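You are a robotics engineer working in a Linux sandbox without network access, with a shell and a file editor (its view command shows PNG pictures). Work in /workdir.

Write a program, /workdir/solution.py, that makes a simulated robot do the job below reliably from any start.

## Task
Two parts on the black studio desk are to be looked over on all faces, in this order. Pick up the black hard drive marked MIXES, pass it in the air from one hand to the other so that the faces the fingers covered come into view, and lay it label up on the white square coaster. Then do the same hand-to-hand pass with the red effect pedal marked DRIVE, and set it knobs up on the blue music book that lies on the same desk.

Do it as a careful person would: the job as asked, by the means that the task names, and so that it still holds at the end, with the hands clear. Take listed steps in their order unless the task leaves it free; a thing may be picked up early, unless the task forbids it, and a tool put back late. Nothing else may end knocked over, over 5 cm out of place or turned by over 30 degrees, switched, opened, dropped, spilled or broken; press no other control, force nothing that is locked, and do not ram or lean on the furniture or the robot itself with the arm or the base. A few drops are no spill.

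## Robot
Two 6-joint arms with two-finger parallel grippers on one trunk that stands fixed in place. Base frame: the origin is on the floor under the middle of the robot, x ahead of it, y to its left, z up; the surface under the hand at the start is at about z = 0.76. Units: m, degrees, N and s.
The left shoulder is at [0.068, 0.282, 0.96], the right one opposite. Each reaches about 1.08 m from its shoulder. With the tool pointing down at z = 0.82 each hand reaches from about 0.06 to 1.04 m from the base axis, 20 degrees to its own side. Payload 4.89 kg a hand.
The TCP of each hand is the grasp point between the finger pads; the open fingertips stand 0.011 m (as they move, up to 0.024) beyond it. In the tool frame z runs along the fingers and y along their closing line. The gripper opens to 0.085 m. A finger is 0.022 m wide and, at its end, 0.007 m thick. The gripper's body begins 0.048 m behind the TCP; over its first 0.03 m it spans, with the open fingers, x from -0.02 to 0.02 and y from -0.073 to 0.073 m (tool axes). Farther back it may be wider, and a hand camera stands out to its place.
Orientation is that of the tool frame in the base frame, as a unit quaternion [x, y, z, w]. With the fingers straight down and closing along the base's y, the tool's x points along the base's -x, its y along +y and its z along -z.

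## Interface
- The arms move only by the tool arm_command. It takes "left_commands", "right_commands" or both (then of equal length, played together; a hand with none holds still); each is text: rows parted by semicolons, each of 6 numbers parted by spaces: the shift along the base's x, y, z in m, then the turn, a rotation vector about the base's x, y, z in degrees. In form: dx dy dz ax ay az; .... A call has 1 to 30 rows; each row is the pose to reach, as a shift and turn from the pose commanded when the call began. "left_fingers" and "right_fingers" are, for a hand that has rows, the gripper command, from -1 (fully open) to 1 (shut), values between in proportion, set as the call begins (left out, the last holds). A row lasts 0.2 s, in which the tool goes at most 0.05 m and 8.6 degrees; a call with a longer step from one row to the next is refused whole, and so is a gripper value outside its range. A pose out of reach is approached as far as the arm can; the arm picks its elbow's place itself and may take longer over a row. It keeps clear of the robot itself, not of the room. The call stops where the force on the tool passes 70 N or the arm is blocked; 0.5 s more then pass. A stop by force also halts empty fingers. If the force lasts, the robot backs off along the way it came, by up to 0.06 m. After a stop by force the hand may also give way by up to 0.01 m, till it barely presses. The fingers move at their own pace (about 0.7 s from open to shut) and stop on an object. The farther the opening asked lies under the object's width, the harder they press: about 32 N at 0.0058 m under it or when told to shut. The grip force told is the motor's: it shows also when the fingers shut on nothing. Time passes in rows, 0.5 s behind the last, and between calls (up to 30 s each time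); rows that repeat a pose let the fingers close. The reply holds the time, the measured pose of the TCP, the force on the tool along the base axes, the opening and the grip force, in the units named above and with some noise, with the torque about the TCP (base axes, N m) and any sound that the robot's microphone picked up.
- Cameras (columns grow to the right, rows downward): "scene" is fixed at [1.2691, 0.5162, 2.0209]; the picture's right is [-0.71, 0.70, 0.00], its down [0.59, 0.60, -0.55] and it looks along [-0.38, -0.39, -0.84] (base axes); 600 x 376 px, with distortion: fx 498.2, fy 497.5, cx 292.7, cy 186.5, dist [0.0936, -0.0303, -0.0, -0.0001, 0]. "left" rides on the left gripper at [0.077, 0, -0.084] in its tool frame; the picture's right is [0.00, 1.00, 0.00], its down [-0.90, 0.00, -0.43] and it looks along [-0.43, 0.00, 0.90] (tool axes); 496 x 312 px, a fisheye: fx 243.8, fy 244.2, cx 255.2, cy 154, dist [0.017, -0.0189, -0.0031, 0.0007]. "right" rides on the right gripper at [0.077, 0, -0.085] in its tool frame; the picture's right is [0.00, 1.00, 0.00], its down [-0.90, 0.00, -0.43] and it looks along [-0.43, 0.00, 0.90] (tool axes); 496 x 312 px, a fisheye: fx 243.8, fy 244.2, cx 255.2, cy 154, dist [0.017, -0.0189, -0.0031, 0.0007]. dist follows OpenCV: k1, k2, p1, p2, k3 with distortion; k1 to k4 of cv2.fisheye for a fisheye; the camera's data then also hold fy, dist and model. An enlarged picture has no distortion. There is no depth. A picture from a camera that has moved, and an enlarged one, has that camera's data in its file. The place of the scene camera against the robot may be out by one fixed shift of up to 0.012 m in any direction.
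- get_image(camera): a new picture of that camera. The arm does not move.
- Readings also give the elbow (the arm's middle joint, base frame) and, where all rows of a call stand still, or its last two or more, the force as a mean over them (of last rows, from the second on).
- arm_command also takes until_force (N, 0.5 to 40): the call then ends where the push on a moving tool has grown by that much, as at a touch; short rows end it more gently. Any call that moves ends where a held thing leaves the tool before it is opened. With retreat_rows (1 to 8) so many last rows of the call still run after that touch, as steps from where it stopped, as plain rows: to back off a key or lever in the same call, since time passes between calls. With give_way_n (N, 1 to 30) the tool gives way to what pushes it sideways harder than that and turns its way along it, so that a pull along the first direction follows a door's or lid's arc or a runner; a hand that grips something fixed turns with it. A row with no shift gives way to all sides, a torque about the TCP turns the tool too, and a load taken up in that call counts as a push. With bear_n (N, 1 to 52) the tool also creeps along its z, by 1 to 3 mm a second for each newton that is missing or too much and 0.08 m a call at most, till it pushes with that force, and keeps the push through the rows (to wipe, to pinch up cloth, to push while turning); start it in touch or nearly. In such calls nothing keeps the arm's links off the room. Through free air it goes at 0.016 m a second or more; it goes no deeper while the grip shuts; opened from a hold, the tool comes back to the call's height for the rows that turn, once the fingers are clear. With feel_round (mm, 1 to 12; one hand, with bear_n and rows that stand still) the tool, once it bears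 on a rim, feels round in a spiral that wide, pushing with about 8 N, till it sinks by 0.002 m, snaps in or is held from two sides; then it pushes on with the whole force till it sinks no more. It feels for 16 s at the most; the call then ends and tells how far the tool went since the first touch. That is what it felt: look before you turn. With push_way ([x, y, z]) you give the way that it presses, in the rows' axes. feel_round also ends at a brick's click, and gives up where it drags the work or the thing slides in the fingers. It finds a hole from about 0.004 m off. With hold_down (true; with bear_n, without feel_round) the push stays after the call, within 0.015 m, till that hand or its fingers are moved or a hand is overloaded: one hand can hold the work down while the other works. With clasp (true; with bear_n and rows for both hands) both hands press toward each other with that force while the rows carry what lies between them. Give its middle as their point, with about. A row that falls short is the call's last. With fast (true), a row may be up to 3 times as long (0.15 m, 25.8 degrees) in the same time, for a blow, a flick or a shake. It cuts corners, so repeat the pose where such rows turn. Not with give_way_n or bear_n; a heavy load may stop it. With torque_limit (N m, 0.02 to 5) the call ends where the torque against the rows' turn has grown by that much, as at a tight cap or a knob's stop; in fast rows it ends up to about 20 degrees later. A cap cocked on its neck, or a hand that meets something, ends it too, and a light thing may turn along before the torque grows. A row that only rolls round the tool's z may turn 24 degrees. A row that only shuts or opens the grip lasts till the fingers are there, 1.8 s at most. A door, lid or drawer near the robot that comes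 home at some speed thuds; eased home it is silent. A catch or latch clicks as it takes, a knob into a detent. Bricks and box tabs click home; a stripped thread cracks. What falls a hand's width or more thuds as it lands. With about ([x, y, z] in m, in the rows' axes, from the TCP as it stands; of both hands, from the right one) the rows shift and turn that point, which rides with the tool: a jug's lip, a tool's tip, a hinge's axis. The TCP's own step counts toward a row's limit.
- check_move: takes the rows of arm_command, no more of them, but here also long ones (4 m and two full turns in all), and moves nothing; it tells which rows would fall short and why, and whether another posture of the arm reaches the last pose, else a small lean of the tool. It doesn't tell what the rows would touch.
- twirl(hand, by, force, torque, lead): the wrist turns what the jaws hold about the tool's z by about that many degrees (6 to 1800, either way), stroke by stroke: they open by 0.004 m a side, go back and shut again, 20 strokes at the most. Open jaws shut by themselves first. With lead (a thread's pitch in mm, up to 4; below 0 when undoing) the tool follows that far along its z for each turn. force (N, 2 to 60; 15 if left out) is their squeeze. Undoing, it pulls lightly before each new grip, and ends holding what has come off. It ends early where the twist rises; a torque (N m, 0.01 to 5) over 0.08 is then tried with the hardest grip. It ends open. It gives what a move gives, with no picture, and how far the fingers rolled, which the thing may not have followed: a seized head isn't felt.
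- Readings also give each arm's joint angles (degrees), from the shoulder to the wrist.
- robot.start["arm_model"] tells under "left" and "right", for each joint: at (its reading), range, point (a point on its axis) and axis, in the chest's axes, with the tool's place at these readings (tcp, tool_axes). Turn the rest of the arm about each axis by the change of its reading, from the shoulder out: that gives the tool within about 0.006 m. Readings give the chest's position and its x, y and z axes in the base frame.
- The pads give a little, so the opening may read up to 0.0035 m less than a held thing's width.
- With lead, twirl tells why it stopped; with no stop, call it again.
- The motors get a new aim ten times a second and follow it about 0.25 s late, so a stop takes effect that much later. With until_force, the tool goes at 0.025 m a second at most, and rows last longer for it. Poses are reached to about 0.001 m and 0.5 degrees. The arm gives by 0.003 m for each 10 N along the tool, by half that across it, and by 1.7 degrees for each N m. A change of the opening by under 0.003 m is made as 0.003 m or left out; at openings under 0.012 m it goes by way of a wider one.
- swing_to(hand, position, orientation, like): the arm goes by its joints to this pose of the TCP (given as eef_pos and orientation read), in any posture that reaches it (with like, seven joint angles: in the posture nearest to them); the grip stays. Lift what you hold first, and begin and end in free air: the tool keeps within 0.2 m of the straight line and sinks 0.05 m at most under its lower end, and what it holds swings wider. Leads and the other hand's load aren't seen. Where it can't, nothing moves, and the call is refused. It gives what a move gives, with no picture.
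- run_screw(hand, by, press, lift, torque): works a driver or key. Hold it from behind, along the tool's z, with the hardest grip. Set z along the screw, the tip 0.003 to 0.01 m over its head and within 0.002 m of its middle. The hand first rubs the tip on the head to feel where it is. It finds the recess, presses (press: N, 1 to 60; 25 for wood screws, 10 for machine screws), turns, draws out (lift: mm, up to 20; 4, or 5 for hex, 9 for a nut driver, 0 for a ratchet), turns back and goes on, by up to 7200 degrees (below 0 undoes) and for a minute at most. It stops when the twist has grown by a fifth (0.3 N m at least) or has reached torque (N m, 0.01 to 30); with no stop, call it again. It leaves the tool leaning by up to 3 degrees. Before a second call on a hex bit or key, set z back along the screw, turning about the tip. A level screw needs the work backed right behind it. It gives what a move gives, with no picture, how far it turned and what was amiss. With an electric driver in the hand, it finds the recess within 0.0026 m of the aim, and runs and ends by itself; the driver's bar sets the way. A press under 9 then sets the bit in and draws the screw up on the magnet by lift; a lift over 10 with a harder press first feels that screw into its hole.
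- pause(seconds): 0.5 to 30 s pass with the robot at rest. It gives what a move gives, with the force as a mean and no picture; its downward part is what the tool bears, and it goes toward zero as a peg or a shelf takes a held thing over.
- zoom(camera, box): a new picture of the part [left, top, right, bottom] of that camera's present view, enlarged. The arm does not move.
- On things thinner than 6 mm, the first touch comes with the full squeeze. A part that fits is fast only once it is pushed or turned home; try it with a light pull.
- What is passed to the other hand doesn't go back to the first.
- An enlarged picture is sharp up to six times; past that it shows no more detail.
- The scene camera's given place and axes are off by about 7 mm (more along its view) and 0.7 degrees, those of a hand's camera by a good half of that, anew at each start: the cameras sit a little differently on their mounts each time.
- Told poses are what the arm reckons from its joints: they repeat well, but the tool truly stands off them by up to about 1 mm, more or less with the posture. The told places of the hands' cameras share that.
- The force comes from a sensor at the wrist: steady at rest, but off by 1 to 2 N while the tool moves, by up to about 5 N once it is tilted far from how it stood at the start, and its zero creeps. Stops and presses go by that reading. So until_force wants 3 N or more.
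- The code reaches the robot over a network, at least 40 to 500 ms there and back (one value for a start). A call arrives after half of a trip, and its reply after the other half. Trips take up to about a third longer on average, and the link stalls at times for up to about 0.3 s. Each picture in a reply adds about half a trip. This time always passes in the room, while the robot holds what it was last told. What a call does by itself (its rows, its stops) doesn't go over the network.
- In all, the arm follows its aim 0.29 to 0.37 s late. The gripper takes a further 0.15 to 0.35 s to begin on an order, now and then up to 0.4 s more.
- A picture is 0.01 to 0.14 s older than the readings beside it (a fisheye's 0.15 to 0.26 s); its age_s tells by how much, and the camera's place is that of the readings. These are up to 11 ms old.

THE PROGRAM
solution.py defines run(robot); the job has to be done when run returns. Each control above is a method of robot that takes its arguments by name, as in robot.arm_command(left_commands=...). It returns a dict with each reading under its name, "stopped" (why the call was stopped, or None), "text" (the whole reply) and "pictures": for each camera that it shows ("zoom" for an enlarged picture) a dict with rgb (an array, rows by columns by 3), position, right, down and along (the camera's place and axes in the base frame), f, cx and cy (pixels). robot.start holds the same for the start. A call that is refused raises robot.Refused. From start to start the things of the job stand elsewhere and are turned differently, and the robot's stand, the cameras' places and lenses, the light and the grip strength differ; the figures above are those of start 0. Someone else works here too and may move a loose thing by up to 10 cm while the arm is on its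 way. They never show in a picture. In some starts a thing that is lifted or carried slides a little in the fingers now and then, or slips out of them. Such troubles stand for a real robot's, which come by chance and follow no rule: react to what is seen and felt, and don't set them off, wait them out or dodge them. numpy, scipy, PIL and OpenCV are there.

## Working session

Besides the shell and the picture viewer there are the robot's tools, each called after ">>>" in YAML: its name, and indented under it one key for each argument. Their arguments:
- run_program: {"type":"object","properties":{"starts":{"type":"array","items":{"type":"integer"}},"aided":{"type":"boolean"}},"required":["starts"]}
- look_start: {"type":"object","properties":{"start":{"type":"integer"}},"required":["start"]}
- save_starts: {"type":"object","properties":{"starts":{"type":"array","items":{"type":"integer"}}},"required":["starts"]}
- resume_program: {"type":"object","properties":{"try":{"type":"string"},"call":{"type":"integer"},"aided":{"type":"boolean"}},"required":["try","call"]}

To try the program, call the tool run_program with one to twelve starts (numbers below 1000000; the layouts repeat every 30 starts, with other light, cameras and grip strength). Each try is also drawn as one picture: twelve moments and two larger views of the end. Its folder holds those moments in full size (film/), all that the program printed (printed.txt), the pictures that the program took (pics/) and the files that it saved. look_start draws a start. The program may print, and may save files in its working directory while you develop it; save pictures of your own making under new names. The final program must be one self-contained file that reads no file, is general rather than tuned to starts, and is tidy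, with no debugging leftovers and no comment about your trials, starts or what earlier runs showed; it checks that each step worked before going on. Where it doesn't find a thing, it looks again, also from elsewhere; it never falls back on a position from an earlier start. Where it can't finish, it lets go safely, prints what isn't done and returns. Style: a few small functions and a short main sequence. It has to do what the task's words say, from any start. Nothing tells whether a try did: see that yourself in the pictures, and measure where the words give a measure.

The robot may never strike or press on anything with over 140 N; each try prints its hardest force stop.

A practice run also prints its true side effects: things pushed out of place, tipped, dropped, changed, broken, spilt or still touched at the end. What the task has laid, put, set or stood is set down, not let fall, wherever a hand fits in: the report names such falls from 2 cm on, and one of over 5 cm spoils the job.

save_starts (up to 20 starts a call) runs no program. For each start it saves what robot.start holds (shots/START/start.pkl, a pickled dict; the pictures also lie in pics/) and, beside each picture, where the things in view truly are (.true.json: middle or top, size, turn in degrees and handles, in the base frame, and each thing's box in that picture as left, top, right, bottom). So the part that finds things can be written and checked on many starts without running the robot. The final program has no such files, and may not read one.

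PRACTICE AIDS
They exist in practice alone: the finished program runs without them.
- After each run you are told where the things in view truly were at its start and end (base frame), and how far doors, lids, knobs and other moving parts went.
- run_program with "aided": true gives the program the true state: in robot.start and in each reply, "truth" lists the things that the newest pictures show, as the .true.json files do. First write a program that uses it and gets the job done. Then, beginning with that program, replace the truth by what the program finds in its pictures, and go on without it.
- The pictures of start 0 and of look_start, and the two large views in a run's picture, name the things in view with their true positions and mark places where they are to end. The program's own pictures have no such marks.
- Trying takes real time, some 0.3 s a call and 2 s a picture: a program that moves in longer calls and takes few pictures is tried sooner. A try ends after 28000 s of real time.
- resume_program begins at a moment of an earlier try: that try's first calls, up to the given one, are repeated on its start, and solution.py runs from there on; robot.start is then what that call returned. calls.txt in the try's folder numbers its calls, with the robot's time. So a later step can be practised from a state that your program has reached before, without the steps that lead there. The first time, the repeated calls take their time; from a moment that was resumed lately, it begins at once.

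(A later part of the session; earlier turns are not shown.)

```bash
cd /workdir; cat > solution.py <<'E'
import numpy as np, itertools
from scipy.spatial.transform import Rotation as Rot

DESK=0.76
UP=np.array([0,0,1.])
SIDE={'left':1,'right':-1}
OTHER={'left':'right','right':'left'}
def T(R=np.eye(3),p=(0,0,0)):
    M=np.eye(4); M[:3,:3]=R; M[:3,3]=p; return M
def sh(x=0,y=0,z=0): return T(p=(x,y,z))
def rot(ax,d): return T(Rot.from_euler(ax,d,degrees=True).as_matrix())
inv=np.linalg.inv
def tip(w): return -0.033+np.sqrt(0.0575**2-(w/2-0.0057)**2)
def posture(hand,M):
    s=SIDE[hand]; x,z=M[:3,0],M[:3,2]
    w=M[:3,3]-0.242*z-[0.06,0.42*s,0.96]
    a=np.arctan2(w[1],w[0])+s*np.arcsin(min(1,0.134/np.hypot(w[0],w[1])))
    m=np.array([-np.sin(a),np.cos(a),0]); t=np.cross(z,m); t/=np.linalg.norm(t)
    k=w-0.1*t+0.134*s*m
    return np.linalg.norm(k),np.degrees(np.arccos(-s*z@m)),np.degrees(np.arctan2(s*z@np.cross(t,x),-x@t)),k[2]+0.96
def strain(hand,M):
    r,q5,q6,h=posture(hand,M)
    if r>0.808 or not 20<q5<160 or abs(q6)>165 or h<DESK+0.065: return np.inf
    return max(0,r-0.76)*40+(q6/150)**4+((q5-90)/70)**4

class Bot:
    def __init__(s,robot): s.r=robot; s.last=robot.start
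    def pose(s,h): return T(Rot.from_quat(s.last[h+'_orientation']).as_matrix(),s.last[h+'_eef_pos'])
    def call(s,**kw):
        s.last=s.r.arm_command(**kw); L=s.last
        print('t=%.1f'%L['clock'],'stop',L['stopped'],*['| %s %s w=%.4f g=%.0f F=%s T=%s'%(h[0],L[h+'_eef_pos'],L[h+'_gripper_width'],L[h+'_grip_force'],L[h+'_wrist_force'],L[h+'_ft_torque']) for h in SIDE if h+'_commands' in kw])
        extra=[l for l in L['text'].split('\n') if not l.startswith(('left_','right_','chest','clock','left joints','right joints'))]
        if extra: print('   EXTRA',extra)
        return L
    def path(s,h,G,step,turn):
        A=s.pose(h); ax=np.cross(A[:3,2],G[:3,2]); ang=np.arctan2(np.linalg.norm(ax),A[:3,2]@G[:3,2]); ax=ax/(np.linalg.norm(ax)+1e-12)*ang
        D=(Rot.from_rotvec(ax).as_matrix()@A[:3,:3]).T@G[:3,:3]; roll=np.degrees(np.arctan2(D[1,0],D[0,0]))
        want=-SIDE[h]*(posture(h,G)[2]-s.last[h+'_joint angles'][6]); roll+=360*round((want-roll)/360)
        d=G[:3,3]-A[:3,3]
        n=int(max(1,np.ceil(np.linalg.norm(d)/step),np.ceil(np.hypot(np.degrees(ang),roll)/turn)))
        return [T(Rot.from_rotvec(ax*f).as_matrix()@A[:3,:3]@rot('z',roll*f)[:3,:3],A[:3,3]+d*f) for f in np.arange(1,n+1)/n]
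    def rows(s,h,P):
        A=s.pose(h)
        return ';'.join(' '.join('%.5f'%v for v in np.r_[M[:3,3]-A[:3,3],Rot.from_matrix(M[:3,:3]@A[:3,:3].T).as_rotvec(degrees=True)]) for M in P)
    def move(s,h,G,step=0.035,turn=7.5,**kw):
        P=s.path(h,G,step,turn); n=20 if step>0.005 else 30
        for i in range(0,len(P),n):
            s.call(**{h+'_commands':s.rows(h,P[i:i+n])},**kw)
            if s.last['stopped']: break
        E=inv(G)@s.pose(h); e=np.linalg.norm(E[:3,3])
        if e>0.002: print('   off by',np.round(E[:3,3],4),np.round(Rot.from_matrix(E[:3,:3]).as_rotvec(degrees=True),1))
    def fingers(s,h,w,n=5):
        s.call(**{h+'_commands':';'.join(['0 0 0 0 0 0']*n),h+'_fingers':float(np.clip(1-2*w/0.0853,-1,1))})
    def truth(s,name,pic=True):
        L=s.r.get_image(camera='scene') if pic else s.last
        t=[t for t in L['truth'] if t['name']==name]
        print('   truth',t)
        return t[0] if t else None

def pick_grip(size,end,lean,flip):
    L,W,H=size
    low=0.0025 if H<0.02 else 0.008
    b=np.radians(lean)
    corner=np.array([end*0.027,0,-H/2+low])
    R=rot('y',180+end*lean)@rot('z',flip)
    p=np.array([end*0.025,0,-H/2+low+0.011*np.sin(b)])-R[:3,2]*tip(W)
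    p[0]+=-end*np.tan(b)*0.004
    return T(R[:3,:3],p)
def take_grip(size,end,side,flip):
    L,W,H=size
    return sh(-end*0.018,side*(W/2-0.021+tip(H)),0)@rot('x',90*side)@rot('z',flip)
def tilted(size,centre,heading,side,tilt):
    L,W,H=size
    return sh(*centre)@rot('z',heading+90*side)@sh(0,-side*W/2,0)@rot('x',side*tilt)@sh(0,side*W/2,H/2)

def do(b,name,goal,size,yaw_off):
    t=b.truth(name); g=b.truth(goal,False) or [x for x in b.r.start['truth'] if x['name']==goal][0]
    O=sh(t['centre'][0],t['centre'][1],DESK+size[2]/2)@rot('z',t['yaw']+yaw_off)
    top=np.r_[g['centre'][:2],g['foot_top_z'][1]]
    best=(np.inf,)
    for A,end,lean,fa in itertools.product(SIDE,(1,-1),(15,30,45),(0,180)):
        Bh=OTHER[A]; GA=pick_grip(size,end,lean,fa)
        if lean>30 and GA[2,0]<0: continue
        c0=strain(A,O@GA)+lean/30
        if c0>best[0]: continue
        for side,fb in itertools.product((1,-1),(0,180)):
            GB=take_grip(size,end,side,fb)
            c1,hl=min((strain(Bh,tilted(size,top,h,side,32)@GB)+abs(h)/90,h) for h in range(-60,61,10))
            c2,hp=min((strain(A,(P:=tilted(size,(0.72,0.0,DESK+0.08),h,side,32))@GA)+strain(Bh,P@GB),h) for h in -SIDE[Bh]*np.array([60,75,90]))
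            if c0+c1+c2<best[0]: best=(c0+c1+c2,A,end,lean,fa,side,fb,hl,hp)
    print('plan',best)
    _,A,end,lean,fa,side,fb,hl,hp=best; Bh=OTHER[A]
    GA=pick_grip(size,end,lean,fa); GB=take_grip(size,end,side,fb)
    b.move(Bh,sh(0.5,SIDE[Bh]*0.35,1.0)@rot('y',180))
    b.move(A,sh(z=0.1)@O@GA)
    b.move(A,sh(z=0.03)@O@GA)
    b.move(A,O@GA,step=0.004,until_force=8)
    b.fingers(A,0)
    b.truth(name)
    b.move(A,sh(z=0.08)@O@GA,step=0.02)
    b.truth(name,False)
    b.truth(name); b.r.get_image(camera=A)
    P=tilted(size,(0.72,0.0,DESK+0.08),hp,side,32)
    b.move(A,P@GA)
    b.truth(name); print('   want',np.round(P[:3,3],4))
    b.fingers(Bh,size[2]+0.03,1)
    b.move(Bh,P@GB@sh(z=-0.09))
    b.r.get_image(camera=Bh)
    b.move(Bh,P@GB,step=0.01,until_force=8)
    b.r.get_image(camera=Bh); b.r.get_image(camera=A); b.truth(name)
    b.fingers(Bh,0)
    b.truth(name)
    b.fingers(A,1)
    b.truth(name)
    b.move(A,P@GA@sh(z=-0.1),step=0.015)
    b.r.get_image(camera=Bh); b.r.get_image(camera=A); b.truth(name)
    b.move(A,sh(0.5,SIDE[A]*0.35,1.0)@rot('y',180))
    Lp=tilted(size,top,hl,side,32)
    b.move(Bh,sh(z=0.07)@Lp@GB)
    b.move(Bh,sh(z=0.012)@Lp@GB,step=0.015)
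    b.truth(name); print('   want',np.round(Lp[:3,3]+[0,0,0.012],4))
    b.move(Bh,sh(z=-0.005)@Lp@GB,step=0.001,until_force=3)
    print('   touch at',(b.pose(Bh)[:3,3]-(Lp@GB)[:3,3]).round(4))
    b.truth(name)
    for w in (size[2]+0.015,size[2]+0.03,size[2]+0.04):
        b.fingers(Bh,w,2); b.truth(name)
    M=b.pose(Bh); w=b.last[Bh+'_gripper_width']
    low=min((M@[0,sg*(w/2+0.007),tip(w),1])[2] for sg in (1,-1))-top[2]
    print('   low',low)
    b.move(Bh,sh(z=0.002-low)@M,step=0.003); b.truth(name)
    back=-np.array([np.cos(np.radians(hl)),np.sin(np.radians(hl)),0])
    for i in range(4):
        b.move(Bh,sh(*back*0.007)@b.pose(Bh),step=0.003); b.truth(name)
    b.r.get_image(camera=Bh)
    b.move(Bh,b.pose(Bh)@sh(z=-0.04),step=0.01)
    b.fingers(Bh,1,1)
    b.move(Bh,sh(z=0.12)@b.pose(Bh))
    b.truth(name); b.truth(goal,False)

def run(robot):
    b=Bot(robot)
    do(b,'hard drive','blank coaster',(0.11,0.078,0.015),0)
    do(b,'effect pedal','music book',(0.115,0.066,0.034),90)
E
python3 - <<'E'
import sys; sys.path.insert(0,'/workdir')
from solution import *
import pickle
d=pickle.load(open('/workdir/shots/0/start.pkl','rb'))
b=Bot(type('R',(),{'start':d})())
for h in SIDE: print(posture(h,b.pose(h)),d[h+'_joint angles'])
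print([round(tip(w),4) for w in (0.0853,0.078,0.066,0.034,0.015,0)])
np.set_printoptions(precision=3,suppress=True)
sz=(0.11,0.078,0.015)
print(pick_grip(sz,1,30,0)); print(take_grip(sz,1,1,0)); print(tilted(sz,(0,0,0),0,1,32)@take_grip(sz,1,1,0)); print(tilted(sz,(0,0,0),0,-1,32)@take_grip(sz,1,-1,0))
E
```

```text
(np.float64(0.5071207705957864), np.float64(90.0), np.float64(-3.5131026329978163), np.float64(1.2876)) [-3.5, 1.0, 0.0, 103.4, 104.4, 90.0, -3.5]
(np.float64(0.6220244972185373), np.float64(90.10344348519065), np.float64(5.333704446312988), np.float64(1.241316756866208)) [5.3, 24.6, 0.0, 80.9, 105.4, 90.1, 5.4]
[np.float64(0.0111), np.float64(0.0139), np.float64(0.0176), np.float64(0.0234), np.float64(0.0245), np.float64(0.0242)]
[[-0.866  0.    -0.5    0.03 ]
 [ 0.     1.     0.     0.   ]
 [ 0.5    0.    -0.866  0.013]
 [ 0.     0.     0.     1.   ]]
[[ 1.     0.     0.    -0.018]
 [ 0.     0.    -1.     0.042]
 [ 0.     1.     0.     0.   ]
 [ 0.     0.     0.     1.   ]]
[[ 0.     0.53   0.848 -0.026]
 [ 1.    -0.    -0.    -0.018]
 [ 0.     0.848 -0.53   0.05 ]
 [ 0.     0.     0.     1.   ]]
[[ 0.    -0.53   0.848 -0.026]
 [-1.    -0.     0.     0.018]
 [ 0.    -0.848 -0.53   0.05 ]
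 [ 0.     0.     0.     1.   ]]
```

>>> run_program:
  starts: [0]
  aided: true

```text
start 0: the program ran to its end; ended at 122 s after 108 calls; force stops 0; side effects: none; picture: runs/004_start0/film.png
truly, at the start (base frame, m): hard drive middle [0.749, 0.174, 0.767], turned -47.0 degrees; blank coaster middle [0.744, 0.379, 0.762], turned 127.0 degrees; effect pedal middle [0.73, -0.034, 0.785], turned 150.0 degrees; music book middle [0.782, -0.408, 0.764], turned 134.0 degrees; computer mouse middle [0.99, -0.092, 0.779], turned -70.0 degrees; mixer delete button middle [0.857, 0.529, 0.802], slid to -0.0 (shut 0.0, open 0.003); mixer export button middle [0.837, 0.557, 0.802], slid to -0.0 (shut 0.0, open 0.003)
truly, at the end (base frame, m): hard drive middle [0.75, 0.173, 0.767], turned -47.0 degrees; blank coaster middle [0.744, 0.379, 0.762], turned 127.0 degrees; effect pedal middle [0.777, -0.036, 0.785], turned 112.0 degrees; music book middle [0.782, -0.408, 0.764], turned 134.0 degrees; desk microphone middle [0.79, -0.78, 0.927], turned -90.0 degrees; mixer export button middle [0.837, 0.557, 0.802], slid to -0.0 (shut 0.0, open 0.003); mixer delete button middle [0.857, 0.529, 0.802], slid to -0.0 (shut 0.0, open 0.003)
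truly, parts that move: mixer delete button slides from 0 (shut) to 3 (open) mm: -0 at the start, -0 to -0 on the way, -0 at the end; mixer export button slides from 0 (shut) to 3 (open) mm: -0 at the start, -0 to -0 on the way, -0 at the end; keyboard enter button slides from 0 (shut) to 3 (open) mm: -0 at the start, -0 to -0 on the way, -0 at the end; keyboard space button slides from 0 (shut) to 3 (open) mm: -0 at the start, -0 to -0 on the way, -0 at the end; power conditioner main switch turns from 0 (shut) to 36 (open) degrees: 36 at the start, 36 to 36 on the way, 36 at the end; mixer main fader slides from 0 (shut) to 50 (open) mm: 25 at the start, 25 to 25 on the way, 25 at the end; mixer piano fader slides from 0 (shut) to 50 (open) mm: 0 at the start, 0 to 0 on the way, 0 at the end; mixer monitor knob turns from 0 (shut) to 270 (open) degrees: 0 at the start, 0 to 0 on the way, 0 at the end
e': [0.066, 0.115, 0.05], 'yaw': 112.0, 'tilt': 0, 'foot_top_z': [0.76, 0.81]}]
t=109.4 stop None | r [0.7658, -0.4257, 0.8131] w=0.0640 g=0 F=[-3.2, -3.2, 2.7] T=[0.27, 0.14, 0.38]
   truth [{'name': 'effect pedal', 'centre': [0.777, -0.036, 0.785], 'size': [0.066, 0.115, 0.05], 'yaw': 112.0, 'tilt': 0, 'foot_top_z': [0.76, 0.81]}]
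t=111.0 stop None | r [0.7658, -0.4257, 0.8131] w=0.0739 g=0 F=[-3.1, -3.0, 2.9] T=[0.26, 0.17, 0.35]
   truth [{'name': 'effect pedal', 'centre': [0.777, -0.036, 0.785], 'size': [0.066, 0.115, 0.05], 'yaw': 112.0, 'tilt': 0, 'foot_top_z': [0.76, 0.81]}]
   low -0.00022014908726553095
t=112.0 stop None | r [0.766, -0.4256, 0.8152] w=0.0739 g=0 F=[-3.2, -3.2, 2.2] T=[0.28, 0.07, 0.35]
   truth [{'name': 'effect pedal', 'centre': [0.777, -0.036, 0.785], 'size': [0.066, 0.115, 0.05], 'yaw': 112.0, 'tilt': 0, 'foot_top_z': [0.76, 0.81]}]
t=113.4 stop None | r [0.7592, -0.4266, 0.8151] w=0.0739 g=0 F=[-2.9, -3.1, 2.2] T=[0.29, 0.09, 0.35]
   truth [{'name': 'effect pedal', 'centre': [0.777, -0.036, 0.785], 'size': [0.066, 0.115, 0.05], 'yaw': 112.0, 'tilt': 0, 'foot_top_z': [0.76, 0.81]}]
t=114.7 stop None | r [0.7522, -0.4263, 0.8153] w=0.0739 g=0 F=[-2.9, -2.8, 1.9] T=[0.26, 0.05, 0.31]
   truth [{'name': 'effect pedal', 'centre': [0.777, -0.036, 0.785], 'size': [0.066, 0.115, 0.05], 'yaw': 112.0, 'tilt': 0, 'foot_top_z': [0.76, 0.81]}]
t=116.1 stop None | r [0.7447, -0.4263, 0.8151] w=0.0739 g=0 F=[-3.0, -2.6, 2.2] T=[0.24, 0.09, 0.29]
   truth [{'name': 'effect pedal', 'centre': [0.777, -0.036, 0.785], 'size': [0.066, 0.115, 0.05], 'yaw': 112.0, 'tilt': 0, 'foot_top_z': [0.76, 0.81]}]
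t=117.5 stop None | r [0.7373, -0.4259, 0.8153] w=0.0739 g=0 F=[-3.4, -3.1, 2.3] T=[0.3, 0.07, 0.34]
   truth [{'name': 'effect pedal', 'centre': [0.777, -0.036, 0.785], 'size': [0.066, 0.115, 0.05], 'yaw': 112.0, 'tilt': 0, 'foot_top_z': [0.76, 0.81]}]
t=119.1 stop None | r [0.7043, -0.4262, 0.8372] w=0.0739 g=0 F=[-2.8, -2.7, 1.8] T=[0.26, 0.07, 0.28]
t=120.4 stop None | r [0.7036, -0.4255, 0.837] w=0.0853 g=0 F=[-2.8, -2.5, 1.9] T=[0.25, 0.07, 0.27]
t=121.9 stop None | r [0.704, -0.426, 0.957] w=0.0853 g=0 F=[-3.2, -2.9, 2.2] T=[0.25, 0.05, 0.31]
   truth [{'name': 'effect pedal', 'centre': [0.777, -0.036, 0.785], 'size': [0.066, 0.115, 0.05], 'yaw': 112.0, 'tilt': 0, 'foot_top_z': [0.76, 0.81]}]
   truth [{'name': 'music book', 'centre': [0.782, -0.408, 0.764], 'size': [0.22, 0.19, 0.008], 'yaw': 134.0, 'tilt': 0, 'foot_top_z': [0.76, 0.768]}]
```

```bash
cd /workdir; cat > pr.sh <<'E'
#!/bin/bash
sed -E "s/\[\{'name': '([a-z ]*)', 'centre'/\1/; s/'size': \[[^]]*\], //; s/'foot_top_z'/z/; s/stop None //; s/'//g" $1/printed.txt
E
chmod +x pr.sh; ./pr.sh runs/004_start0 | head -90 | cut -c1-230
```

```text
   truth hard drive: [0.749, 0.174, 0.767], yaw: -47.0, tilt: 0, z: [0.76, 0.775]}]
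   truth blank coaster: [0.744, 0.379, 0.762], yaw: 127.0, tilt: 0, z: [0.76, 0.764]}]
plan (np.float64(1.4491760127934248), left, -1, 15, 0, -1, 180, 40, np.int64(60))
t=2.2 | r [0.4995, -0.3496, 0.9996] w=0.0853 g=0 F=[0.6, 0.1, 0.1] T=[0.0, 0.11, -0.01]
t=4.5 | l [0.7303, 0.1939, 0.8794] w=0.0853 g=0 F=[-0.2, 1.2, -0.9] T=[-0.23, -0.08, 0.01]
t=5.9 | l [0.7297, 0.1946, 0.8081] w=0.0853 g=0 F=[0.7, 1.4, -0.1] T=[-0.22, 0.07, -0.02]
t=8.2 | l [0.7304, 0.1943, 0.7786] w=0.0853 g=0 F=[1.1, 1.1, 0.3] T=[-0.19, 0.16, -0.03]
t=10.4 | l [0.7303, 0.1943, 0.7787] w=0.0779 g=32 F=[0.1, 1.6, 0.5] T=[-0.34, 0.04, -0.07]
   truth hard drive: [0.749, 0.174, 0.768], yaw: -47.0, tilt: 0, z: [0.76, 0.775]}]
t=11.9 stop stopped in row 5 (left hand): the held thing left the tool; the commanded pose is now the measured one | l [0.7305, 0.1939, 0.8479] w=0.0500 g=2 F=[1.0, 1.1, -0.7] T=[-0.22, 0.1, -0.02]
   EXTRA [stopped in row 5 (left hand): the held thing left the tool; the commanded pose is now the measured one]
   off by [0.0025 0.     0.0106] [-0.1  0.3 -0.1]
   truth hard drive: [0.75, 0.173, 0.767], yaw: -47.0, tilt: 0, z: [0.76, 0.775]}]
   truth hard drive: [0.75, 0.173, 0.767], yaw: -47.0, tilt: 0, z: [0.76, 0.775]}]
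t=13.9 | l [0.7041, 0.0272, 0.877] w=0.0000 g=22 F=[2.8, 2.1, -0.7] T=[-0.36, 0.35, -0.21]
   truth hard drive: [0.75, 0.173, 0.767], yaw: -47.0, tilt: 0, z: [0.76, 0.775]}]
   want [0.725  0.0086 0.867 ]
t=15.5 | r [0.5, -0.3492, 0.9996] w=0.0451 g=0 F=[0.0, -0.2, 0.2] T=[0.03, 0.01, 0.03]
t=18.1 | r [0.6844, -0.0975, 0.9375] w=0.0451 g=0 F=[-1.2, -1.9, 1.4] T=[0.04, -0.01, 0.02]
t=22.5 | r [0.7227, -0.0316, 0.8895] w=0.0451 g=0 F=[-1.4, -2.0, 1.3] T=[0.04, -0.01, 0.02]
   truth hard drive: [0.75, 0.173, 0.767], yaw: -47.0, tilt: 0, z: [0.76, 0.775]}]
t=25.1 | r [0.7225, -0.0316, 0.8893] w=0.0000 g=26 F=[-1.4, -1.9, 1.6] T=[0.01, 0.01, 0.01]
   truth hard drive: [0.75, 0.173, 0.767], yaw: -47.0, tilt: 0, z: [0.76, 0.775]}]
t=27.6 | l [0.704, 0.0272, 0.8769] w=0.0848 g=0 F=[1.2, 2.3, -0.9] T=[-0.43, 0.15, -0.09]
   truth hard drive: [0.75, 0.173, 0.767], yaw: -47.0, tilt: 0, z: [0.76, 0.775]}]
t=29.8 | l [0.7076, 0.0848, 0.9584] w=0.0848 g=0 F=[2.1, 1.2, -1.3] T=[-0.33, 0.25, -0.17]
   truth hard drive: [0.75, 0.173, 0.767], yaw: -47.0, tilt: 0, z: [0.76, 0.775]}]
t=32.7 | l [0.4996, 0.35, 1.0002] w=0.0848 g=0 F=[-0.8, -0.6, -0.3] T=[0.1, -0.11, 0.01]
t=36.5 | r [0.7366, 0.3484, 0.8835] w=0.0000 g=25 F=[-2.4, -2.6, 2.0] T=[0.07, 0.03, 0.08]
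t=38.8 | r [0.7347, 0.3482, 0.8254] w=0.0000 g=25 F=[-1.9, -2.3, 1.6] T=[0.07, 0.02, 0.11]
   truth hard drive: [0.75, 0.173, 0.767], yaw: -47.0, tilt: 0, z: [0.76, 0.775]}]
   want [0.7516 0.3854 0.803 ]
t=43.0 | r [0.7352, 0.3489, 0.8085] w=0.0000 g=25 F=[-1.9, -2.4, 1.8] T=[0.07, 0.05, 0.12]
   touch at [-0.0004  0.0005 -0.005 ]
   truth hard drive: [0.75, 0.173, 0.767], yaw: -47.0, tilt: 0, z: [0.76, 0.775]}]
t=44.8 | r [0.7351, 0.3489, 0.8085] w=0.0300 g=0 F=[-1.8, -2.7, 1.5] T=[0.11, 0.05, 0.16]
   truth hard drive: [0.75, 0.173, 0.767], yaw: -47.0, tilt: 0, z: [0.76, 0.775]}]
t=46.4 | r [0.7351, 0.3489, 0.8085] w=0.0447 g=0 F=[-1.8, -2.7, 1.6] T=[0.1, 0.05, 0.14]
   truth hard drive: [0.75, 0.173, 0.767], yaw: -47.0, tilt: 0, z: [0.76, 0.775]}]
t=47.9 | r [0.7351, 0.3489, 0.8085] w=0.0548 g=0 F=[-1.8, -2.9, 1.5] T=[0.13, 0.04, 0.16]
   truth hard drive: [0.75, 0.173, 0.767], yaw: -47.0, tilt: 0, z: [0.76, 0.775]}]
   low 0.0045924754494972575
t=48.9 | r [0.7351, 0.3488, 0.8052] w=0.0548 g=0 F=[-2.0, -2.4, 1.9] T=[0.1, 0.05, 0.1]
   truth hard drive: [0.75, 0.173, 0.767], yaw: -47.0, tilt: 0, z: [0.76, 0.775]}]
t=50.3 | r [0.73, 0.3437, 0.8054] w=0.0548 g=0 F=[-2.0, -2.3, 1.7] T=[0.07, 0.04, 0.08]
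   truth hard drive: [0.75, 0.173, 0.767], yaw: -47.0, tilt: 0, z: [0.76, 0.775]}]
t=51.7 | r [0.7242, 0.3393, 0.806] w=0.0548 g=0 F=[-1.7, -2.1, 1.9] T=[0.07, 0.08, 0.1]
   truth hard drive: [0.75, 0.173, 0.767], yaw: -47.0, tilt: 0, z: [0.76, 0.775]}]
t=53.0 | r [0.7191, 0.3354, 0.8066] w=0.0548 g=0 F=[-2.2, -2.4, 1.6] T=[0.09, 0.01, 0.05]
   truth hard drive: [0.75, 0.173, 0.767], yaw: -47.0, tilt: 0, z: [0.76, 0.775]}]
t=54.4 | r [0.7135, 0.3302, 0.8055] w=0.0548 g=0 F=[-2.0, -2.3, 1.8] T=[0.07, 0.07, 0.08]
   truth hard drive: [0.75, 0.173, 0.767], yaw: -47.0, tilt: 0, z: [0.76, 0.775]}]
t=56.2 | r [0.6877, 0.3085, 0.8268] w=0.0548 g=0 F=[-1.7, -1.8, 1.4] T=[0.07, 0.05, 0.06]
t=57.7 | r [0.6877, 0.3086, 0.8268] w=0.0848 g=0 F=[-1.7, -1.9, 1.6] T=[0.06, 0.06, 0.06]
t=59.4 | r [0.6876, 0.3087, 0.9476] w=0.0848 g=0 F=[-2.3, -2.0, 1.3] T=[0.07, -0.03, 0.0]
   truth hard drive: [0.75, 0.173, 0.767], yaw: -47.0, tilt: 0, z: [0.76, 0.775]}]
   truth blank coaster: [0.744, 0.379, 0.762], yaw: 127.0, tilt: 0, z: [0.76, 0.764]}]
   truth effect pedal: [0.73, -0.034, 0.785], yaw: 150.0, tilt: 0, z: [0.76, 0.81]}]
   truth music book: [0.782, -0.408, 0.764], yaw: 134.0, tilt: 0, z: [0.76, 0.768]}]
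plan (np.float64(0.931193941410457), left, 1, 15, 180, 1, 0, 0, np.int64(60))
t=64.2 | r [0.4997, -0.3496, 0.9994] w=0.0848 g=0 F=[0.9, 0.3, 0.7] T=[-0.04, 0.14, -0.01]
t=67.8 | l [0.7155, -0.0587, 0.8877] w=0.0848 g=0 F=[-1.0, 0.0, 0.1] T=[0.03, -0.13, -0.01]
t=68.8 | l [0.7176, -0.0592, 0.8222] w=0.0861 g=2 F=[0.5, -1.5, 7.7] T=[-0.04, -0.32, 0.01]
   off by [-0.0016 -0.0019 -0.0041] [ 0.8  0.2 -0.2]
t=70.2 stop stopped in row 4 (left hand): the force on the tool changed by as much as was asked; the commanded pose now lies on the rows line, as far along as the tool got | l [0.7165, -0.0586, 0.816] w=0.0853 g=0 F=[-2.0, -0.2, 2
   EXTRA ["stopped in row 4 (left hand): the force on the tool changed by as much as was asked; the commanded pose now lies on the rows line, as far along as the tool got"]
   off by [-0.0077 -0.0006 -0.0271] [ 0.8  0.1 -0.1]
t=72.8 | l [0.7158, -0.0599, 0.8186] w=0.0000 g=24 F=[-1.7, -3.5, 7.4] T=[0.06, -0.2, 0.0]
   truth effect pedal: [0.777, -0.037, 0.785], yaw: 113.0, tilt: 0, z: [0.76, 0.81]}]
t=74.2 | l [0.7159, -0.0571, 0.8642] w=0.0000 g=24 F=[-1.1, -0.1, -0.1] T=[0.06, -0.16, -0.03]
   off by [-0.0004  0.0007  0.0039] [-0.1  0.2 -0.2]
   truth effect pedal: [0.777, -0.036, 0.785], yaw: 112.0, tilt: 0, z: [0.76, 0.81]}]
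   truth effect pedal: [0.777, -0.036, 0.785], yaw: 112.0, tilt: 0, z: [0.76, 0.81]}]
t=77.7 | l [0.7053, 0.0321, 0.8819] w=0.0000 g=24 F=[1.8, 2.5, -0.9] T=[-0.47, 0.21, -0.13]
   truth effect pedal: [0.777, -0.036, 0.785], yaw: 112.0, tilt: 0, z: [0.76, 0.81]}]
   want [0.727  0.0121 0.8719]
t=79.1 | r [0.5001, -0.3496, 0.9995] w=0.0640 g=0 F=[0.0, -0.1, 0.1] T=[0.01, 0.0, -0.01]
t=81.8 | r [0.6887, -0.0884, 0.9393] w=0.0640 g=0 F=[-1.0, -1.7, 1.2] T=[0.03, 0.0, 0.01]
t=86.2 | r [0.7279, -0.0236, 0.8901] w=0.0640 g=0 F=[-0.9, -1.5, 1.2] T=[0.01, -0.01, 0.05]
   truth effect pedal: [0.777, -0.036, 0.785], yaw: 112.0, tilt: 0, z: [0.76, 0.81]}]
t=89.1 | r [0.7278, -0.0237, 0.89] w=0.0000 g=26 F=[-1.1, -1.6, 0.8] T=[0.06, -0.04, 0.02]
   truth effect pedal: [0.777, -0.036, 0.785], yaw: 112.0, tilt: 0, z: [0.76, 0.81]}]
t=91.7 | l [0.7052, 0.0316, 0.8813] w=0.0848 g=0 F=[2.0, 2.1, -1.4] T=[-0.45, 0.24, -0.15]
   truth effect pedal: [0.777, -0.036, 0.785], yaw: 112.0, tilt: 0, z: [0.76, 0.81]}]
t=93.8 | l [0.7082, 0.0883, 0.9628] w=0.0848 g=0 F=[1.8, 2.4, -1.9] T=[-0.52, 0.21, -0.14]
   truth effect pedal: [0.777, -0.036, 0.785], yaw: 112.0, tilt: 0, z: [0.76, 0.81]}]
t=97.0 | l [0.5, 0.35, 1.0001] w=0.0848 g=0 F=[-0.5, 0.6, -0.1] T=[-0.07, -0.11, 0.01]
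t=100.1 | r [0.7658, -0.4266, 0.8887] w=0.0000 g=26 F=[-3.3, -2.6, 2.2] T=[0.24, 0.09, 0.29]
t=101.5 | r [0.7666, -0.4251, 0.831] w=0.0000 g=26 F=[-3.3, -2.7, 2.3] T=[0.24, 0.1, 0.33]
   truth effect pedal: [0.777, -0.036, 0.785], yaw: 112.0, tilt: 0, z: [0.76, 0.81]}]
```

View /workdir/runs/004_start0/film.png

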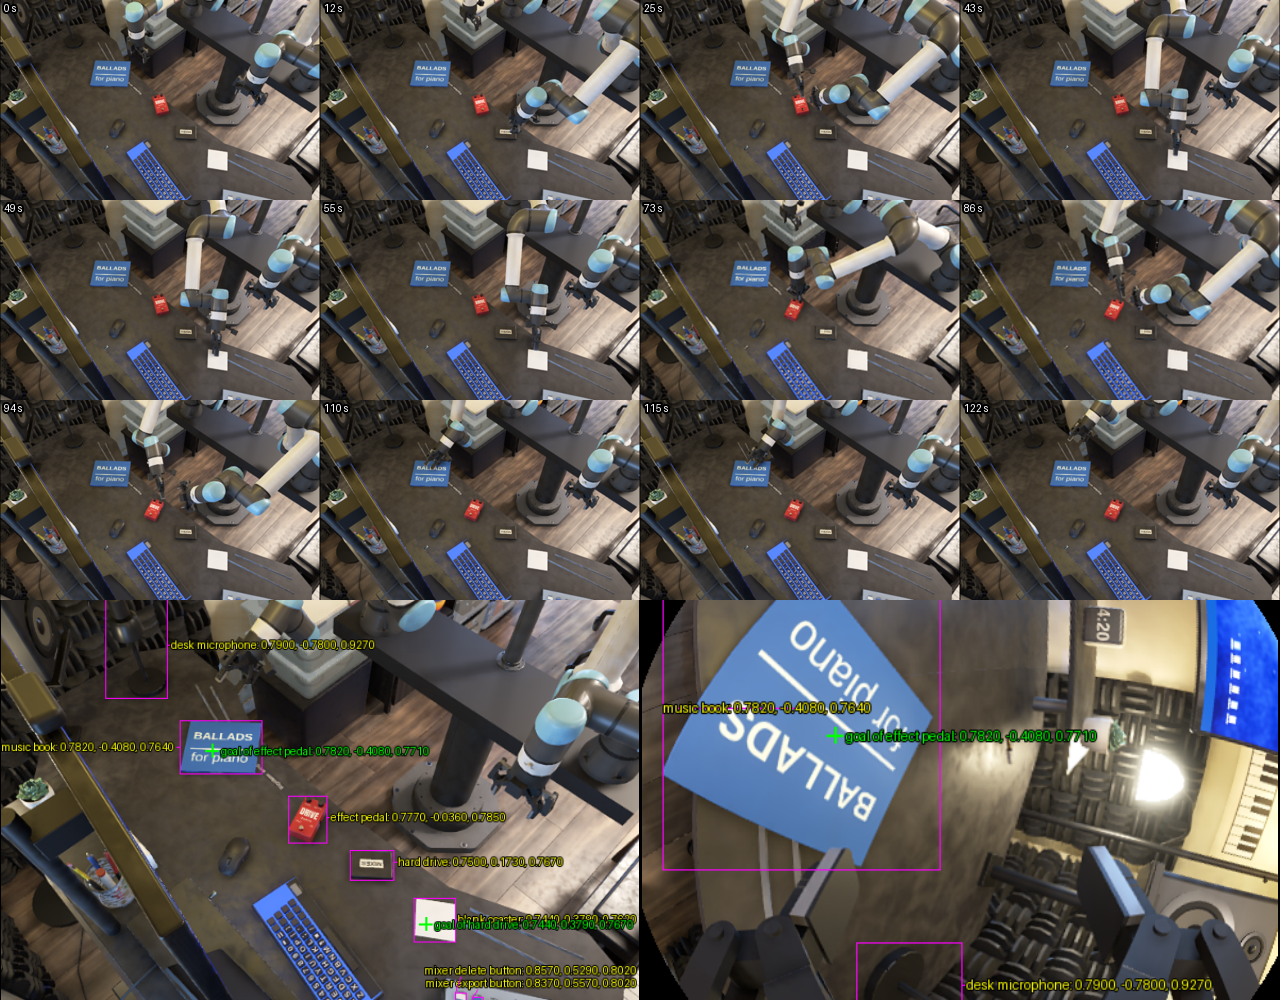

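```bash
cd /workdir; python3 - <<'E'
s=open('solution.py').read()
s=s.replace("""def do(b,name,goal,size,yaw_off):
""","""def do(b,name,goal,size,yaw_off):
    for i in range(4):
        if once(b,name,goal,size,yaw_off): return
def once(b,name,goal,size,yaw_off):
""")
s=s.replace("""    b.move(A,sh(z=0.1)@O@GA)
    b.move(A,sh(z=0.03)@O@GA)
""","""    b.move(A,sh(z=0.1)@O@GA,**{A+'_fingers':-1})
    b.r.get_image(camera=A)
    t2=b.truth(name)
    if np.linalg.norm(np.subtract(t2['centre'],t['centre']))>0.002: return False
    b.move(A,sh(z=0.03)@O@GA,until_force=8)
""")
s=s.replace("""    b.move(A,sh(z=0.08)@O@GA,step=0.02)
    b.truth(name,False)
    b.truth(name); b.r.get_image(camera=A)
""","""    for z in (0.01,0.03,0.08):
        b.move(A,sh(z=z)@O@GA,step=0.01)
        b.truth(name); b.r.get_image(camera=A)
        if b.last['stopped']: return False
""")
s=s.replace("""    b.move(A,P@GA)
""","""    b.move(A,P@GA)
    if b.last['stopped']: return False
""")
s=s.replace("""    b.truth(name); b.truth(goal,False)
""","""    b.truth(name); b.truth(goal,False)
    return True
""")
s=s.replace("print('   truth',t)","print('   truth',*[(x['centre'],x['yaw'],x['tilt'],x['foot_top_z']) for x in t])")
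s=s.replace("if extra: print","if extra and not L['stopped']: print")
open('solution.py','w').write(s)
E
```

```text
(no output)
```

>>> run_program:
  starts: [0]
  aided: true

```text
start 0: the program ran to its end; ended at 156 s after 148 calls; force stops 0; side effects: stompbox tipped; stompbox on the floor; stompbox was dropped, not set down; picture: runs/005_start0/film.png
truly, at the start (base frame, m): hard drive middle [0.749, 0.174, 0.767], turned -47.0 degrees; blank coaster middle [0.744, 0.379, 0.762], turned 127.0 degrees; effect pedal middle [0.73, -0.034, 0.785], turned 150.0 degrees; music book middle [0.782, -0.408, 0.764], turned 134.0 degrees; computer mouse middle [0.99, -0.092, 0.779], turned -70.0 degrees; mixer delete button middle [0.857, 0.529, 0.802], slid to -0.0 (shut 0.0, open 0.003); mixer export button middle [0.837, 0.557, 0.802], slid to -0.0 (shut 0.0, open 0.003)
truly, at the end (base frame, m): hard drive middle [0.746, 0.378, 0.771], turned -51.0 degrees; blank coaster middle [0.744, 0.379, 0.762], turned 127.0 degrees; effect pedal middle [0.41, -0.068, 0.025], turned 126.0 degrees; music book middle [0.782, -0.408, 0.764], turned 134.0 degrees; desk microphone middle [0.79, -0.78, 0.927], turned -90.0 degrees; mixer export button middle [0.837, 0.557, 0.802], slid to -0.0 (shut 0.0, open 0.003); mixer delete button middle [0.857, 0.529, 0.802], slid to -0.0 (shut 0.0, open 0.003)
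truly, parts that move: mixer delete button slides from 0 (shut) to 3 (open) mm: -0 at the start, -0 to -0 on the way, -0 at the end; mixer export button slides from 0 (shut) to 3 (open) mm: -0 at the start, -0 to -0 on the way, -0 at the end; keyboard enter button slides from 0 (shut) to 3 (open) mm: -0 at the start, -0 to -0 on the way, -0 at the end; keyboard space button slides from 0 (shut) to 3 (open) mm: -0 at the start, -0 to -0 on the way, -0 at the end; power conditioner main switch turns from 0 (shut) to 36 (open) degrees: 36 at the start, 36 to 36 on the way, 36 at the end; mixer piano fader slides from 0 (shut) to 50 (open) mm: 0 at the start, 0 to 0 on the way, 0 at the end; mixer main fader slides from 0 (shut) to 50 (open) mm: 25 at the start, 25 to 25 on the way, 25 at the end; mixer monitor knob turns from 0 (shut) to 270 (open) degrees: 0 at the start, 0 to 0 on the way, 0 at the end
0, [0.0, 0.05])
t=128.0 stop None | l [0.7089, 0.0882, 0.9626] w=0.0853 g=0 F=[1.7, 1.0, -2.0] T=[-0.36, 0.21, -0.14]
   truth ([0.41, -0.068, 0.025], 126.0, 180, [0.0, 0.05])
t=131.1 stop None | l [0.4996, 0.3497, 0.9999] w=0.0853 g=0 F=[-0.1, -0.3, -0.9] T=[0.05, -0.01, 0.0]
t=134.1 stop None | r [0.7663, -0.4271, 0.8888] w=0.0000 g=24 F=[-3.3, -3.1, 1.9] T=[0.27, 0.02, 0.37]
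t=135.6 stop None | r [0.7659, -0.4252, 0.8307] w=0.0000 g=24 F=[-3.2, -2.8, 2.5] T=[0.26, 0.12, 0.33]
   truth ([0.41, -0.068, 0.025], 126.0, 180, [0.0, 0.05])
   want [ 0.796  -0.408   0.8119]
t=140.0 stop None | r [0.7664, -0.4261, 0.8137] w=0.0000 g=23 F=[-3.3, -3.0, 2.3] T=[0.26, 0.1, 0.35]
   touch at [ 0.0004 -0.0001 -0.005 ]
   truth ([0.41, -0.068, 0.025], 126.0, 180, [0.0, 0.05])
t=141.7 stop None | r [0.7664, -0.4261, 0.8137] w=0.0491 g=0 F=[-3.2, -2.7, 2.7] T=[0.23, 0.15, 0.31]
   truth ([0.41, -0.068, 0.025], 126.0, 180, [0.0, 0.05])
t=143.3 stop None | r [0.7664, -0.4261, 0.8137] w=0.0640 g=0 F=[-3.3, -2.9, 2.6] T=[0.25, 0.14, 0.33]
   truth ([0.41, -0.068, 0.025], 126.0, 180, [0.0, 0.05])
t=144.8 stop None | r [0.7664, -0.4261, 0.8137] w=0.0739 g=0 F=[-3.2, -3.0, 2.8] T=[0.26, 0.17, 0.35]
   truth ([0.41, -0.068, 0.025], 126.0, 180, [0.0, 0.05])
   low 0.0004006724506057102
t=145.8 stop None | r [0.7665, -0.426, 0.8149] w=0.0739 g=0 F=[-3.1, -3.0, 2.2] T=[0.25, 0.1, 0.35]
   truth ([0.41, -0.068, 0.025], 126.0, 180, [0.0, 0.05])
t=147.2 stop None | r [0.759, -0.4262, 0.8154] w=0.0739 g=0 F=[-3.1, -2.9, 2.1] T=[0.27, 0.07, 0.31]
   truth ([0.41, -0.068, 0.025], 126.0, 180, [0.0, 0.05])
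t=148.5 stop None | r [0.7519, -0.4265, 0.8155] w=0.0739 g=0 F=[-3.4, -3.1, 1.9] T=[0.29, 0.02, 0.36]
   truth ([0.41, -0.068, 0.025], 126.0, 180, [0.0, 0.05])
t=149.9 stop None | r [0.7452, -0.4259, 0.8153] w=0.0739 g=0 F=[-2.7, -2.8, 2.0] T=[0.28, 0.09, 0.31]
   truth ([0.41, -0.068, 0.025], 126.0, 180, [0.0, 0.05])
t=151.3 stop None | r [0.7379, -0.426, 0.8153] w=0.0739 g=0 F=[-2.9, -3.0, 1.9] T=[0.29, 0.06, 0.33]
   truth ([0.41, -0.068, 0.025], 126.0, 180, [0.0, 0.05])
t=153.0 stop None | r [0.704, -0.4266, 0.8368] w=0.0739 g=0 F=[-3.2, -3.0, 2.0] T=[0.25, 0.03, 0.34]
t=154.3 stop None | r [0.7041, -0.4266, 0.8367] w=0.0853 g=0 F=[-2.9, -3.1, 1.8] T=[0.28, 0.04, 0.36]
t=155.7 stop None | r [0.704, -0.4263, 0.9569] w=0.0853 g=0 F=[-3.1, -2.6, 1.9] T=[0.23, 0.05, 0.27]
   truth ([0.41, -0.068, 0.025], 126.0, 180, [0.0, 0.05])
   truth ([0.782, -0.408, 0.764], 134.0, 0, [0.76, 0.768])
```

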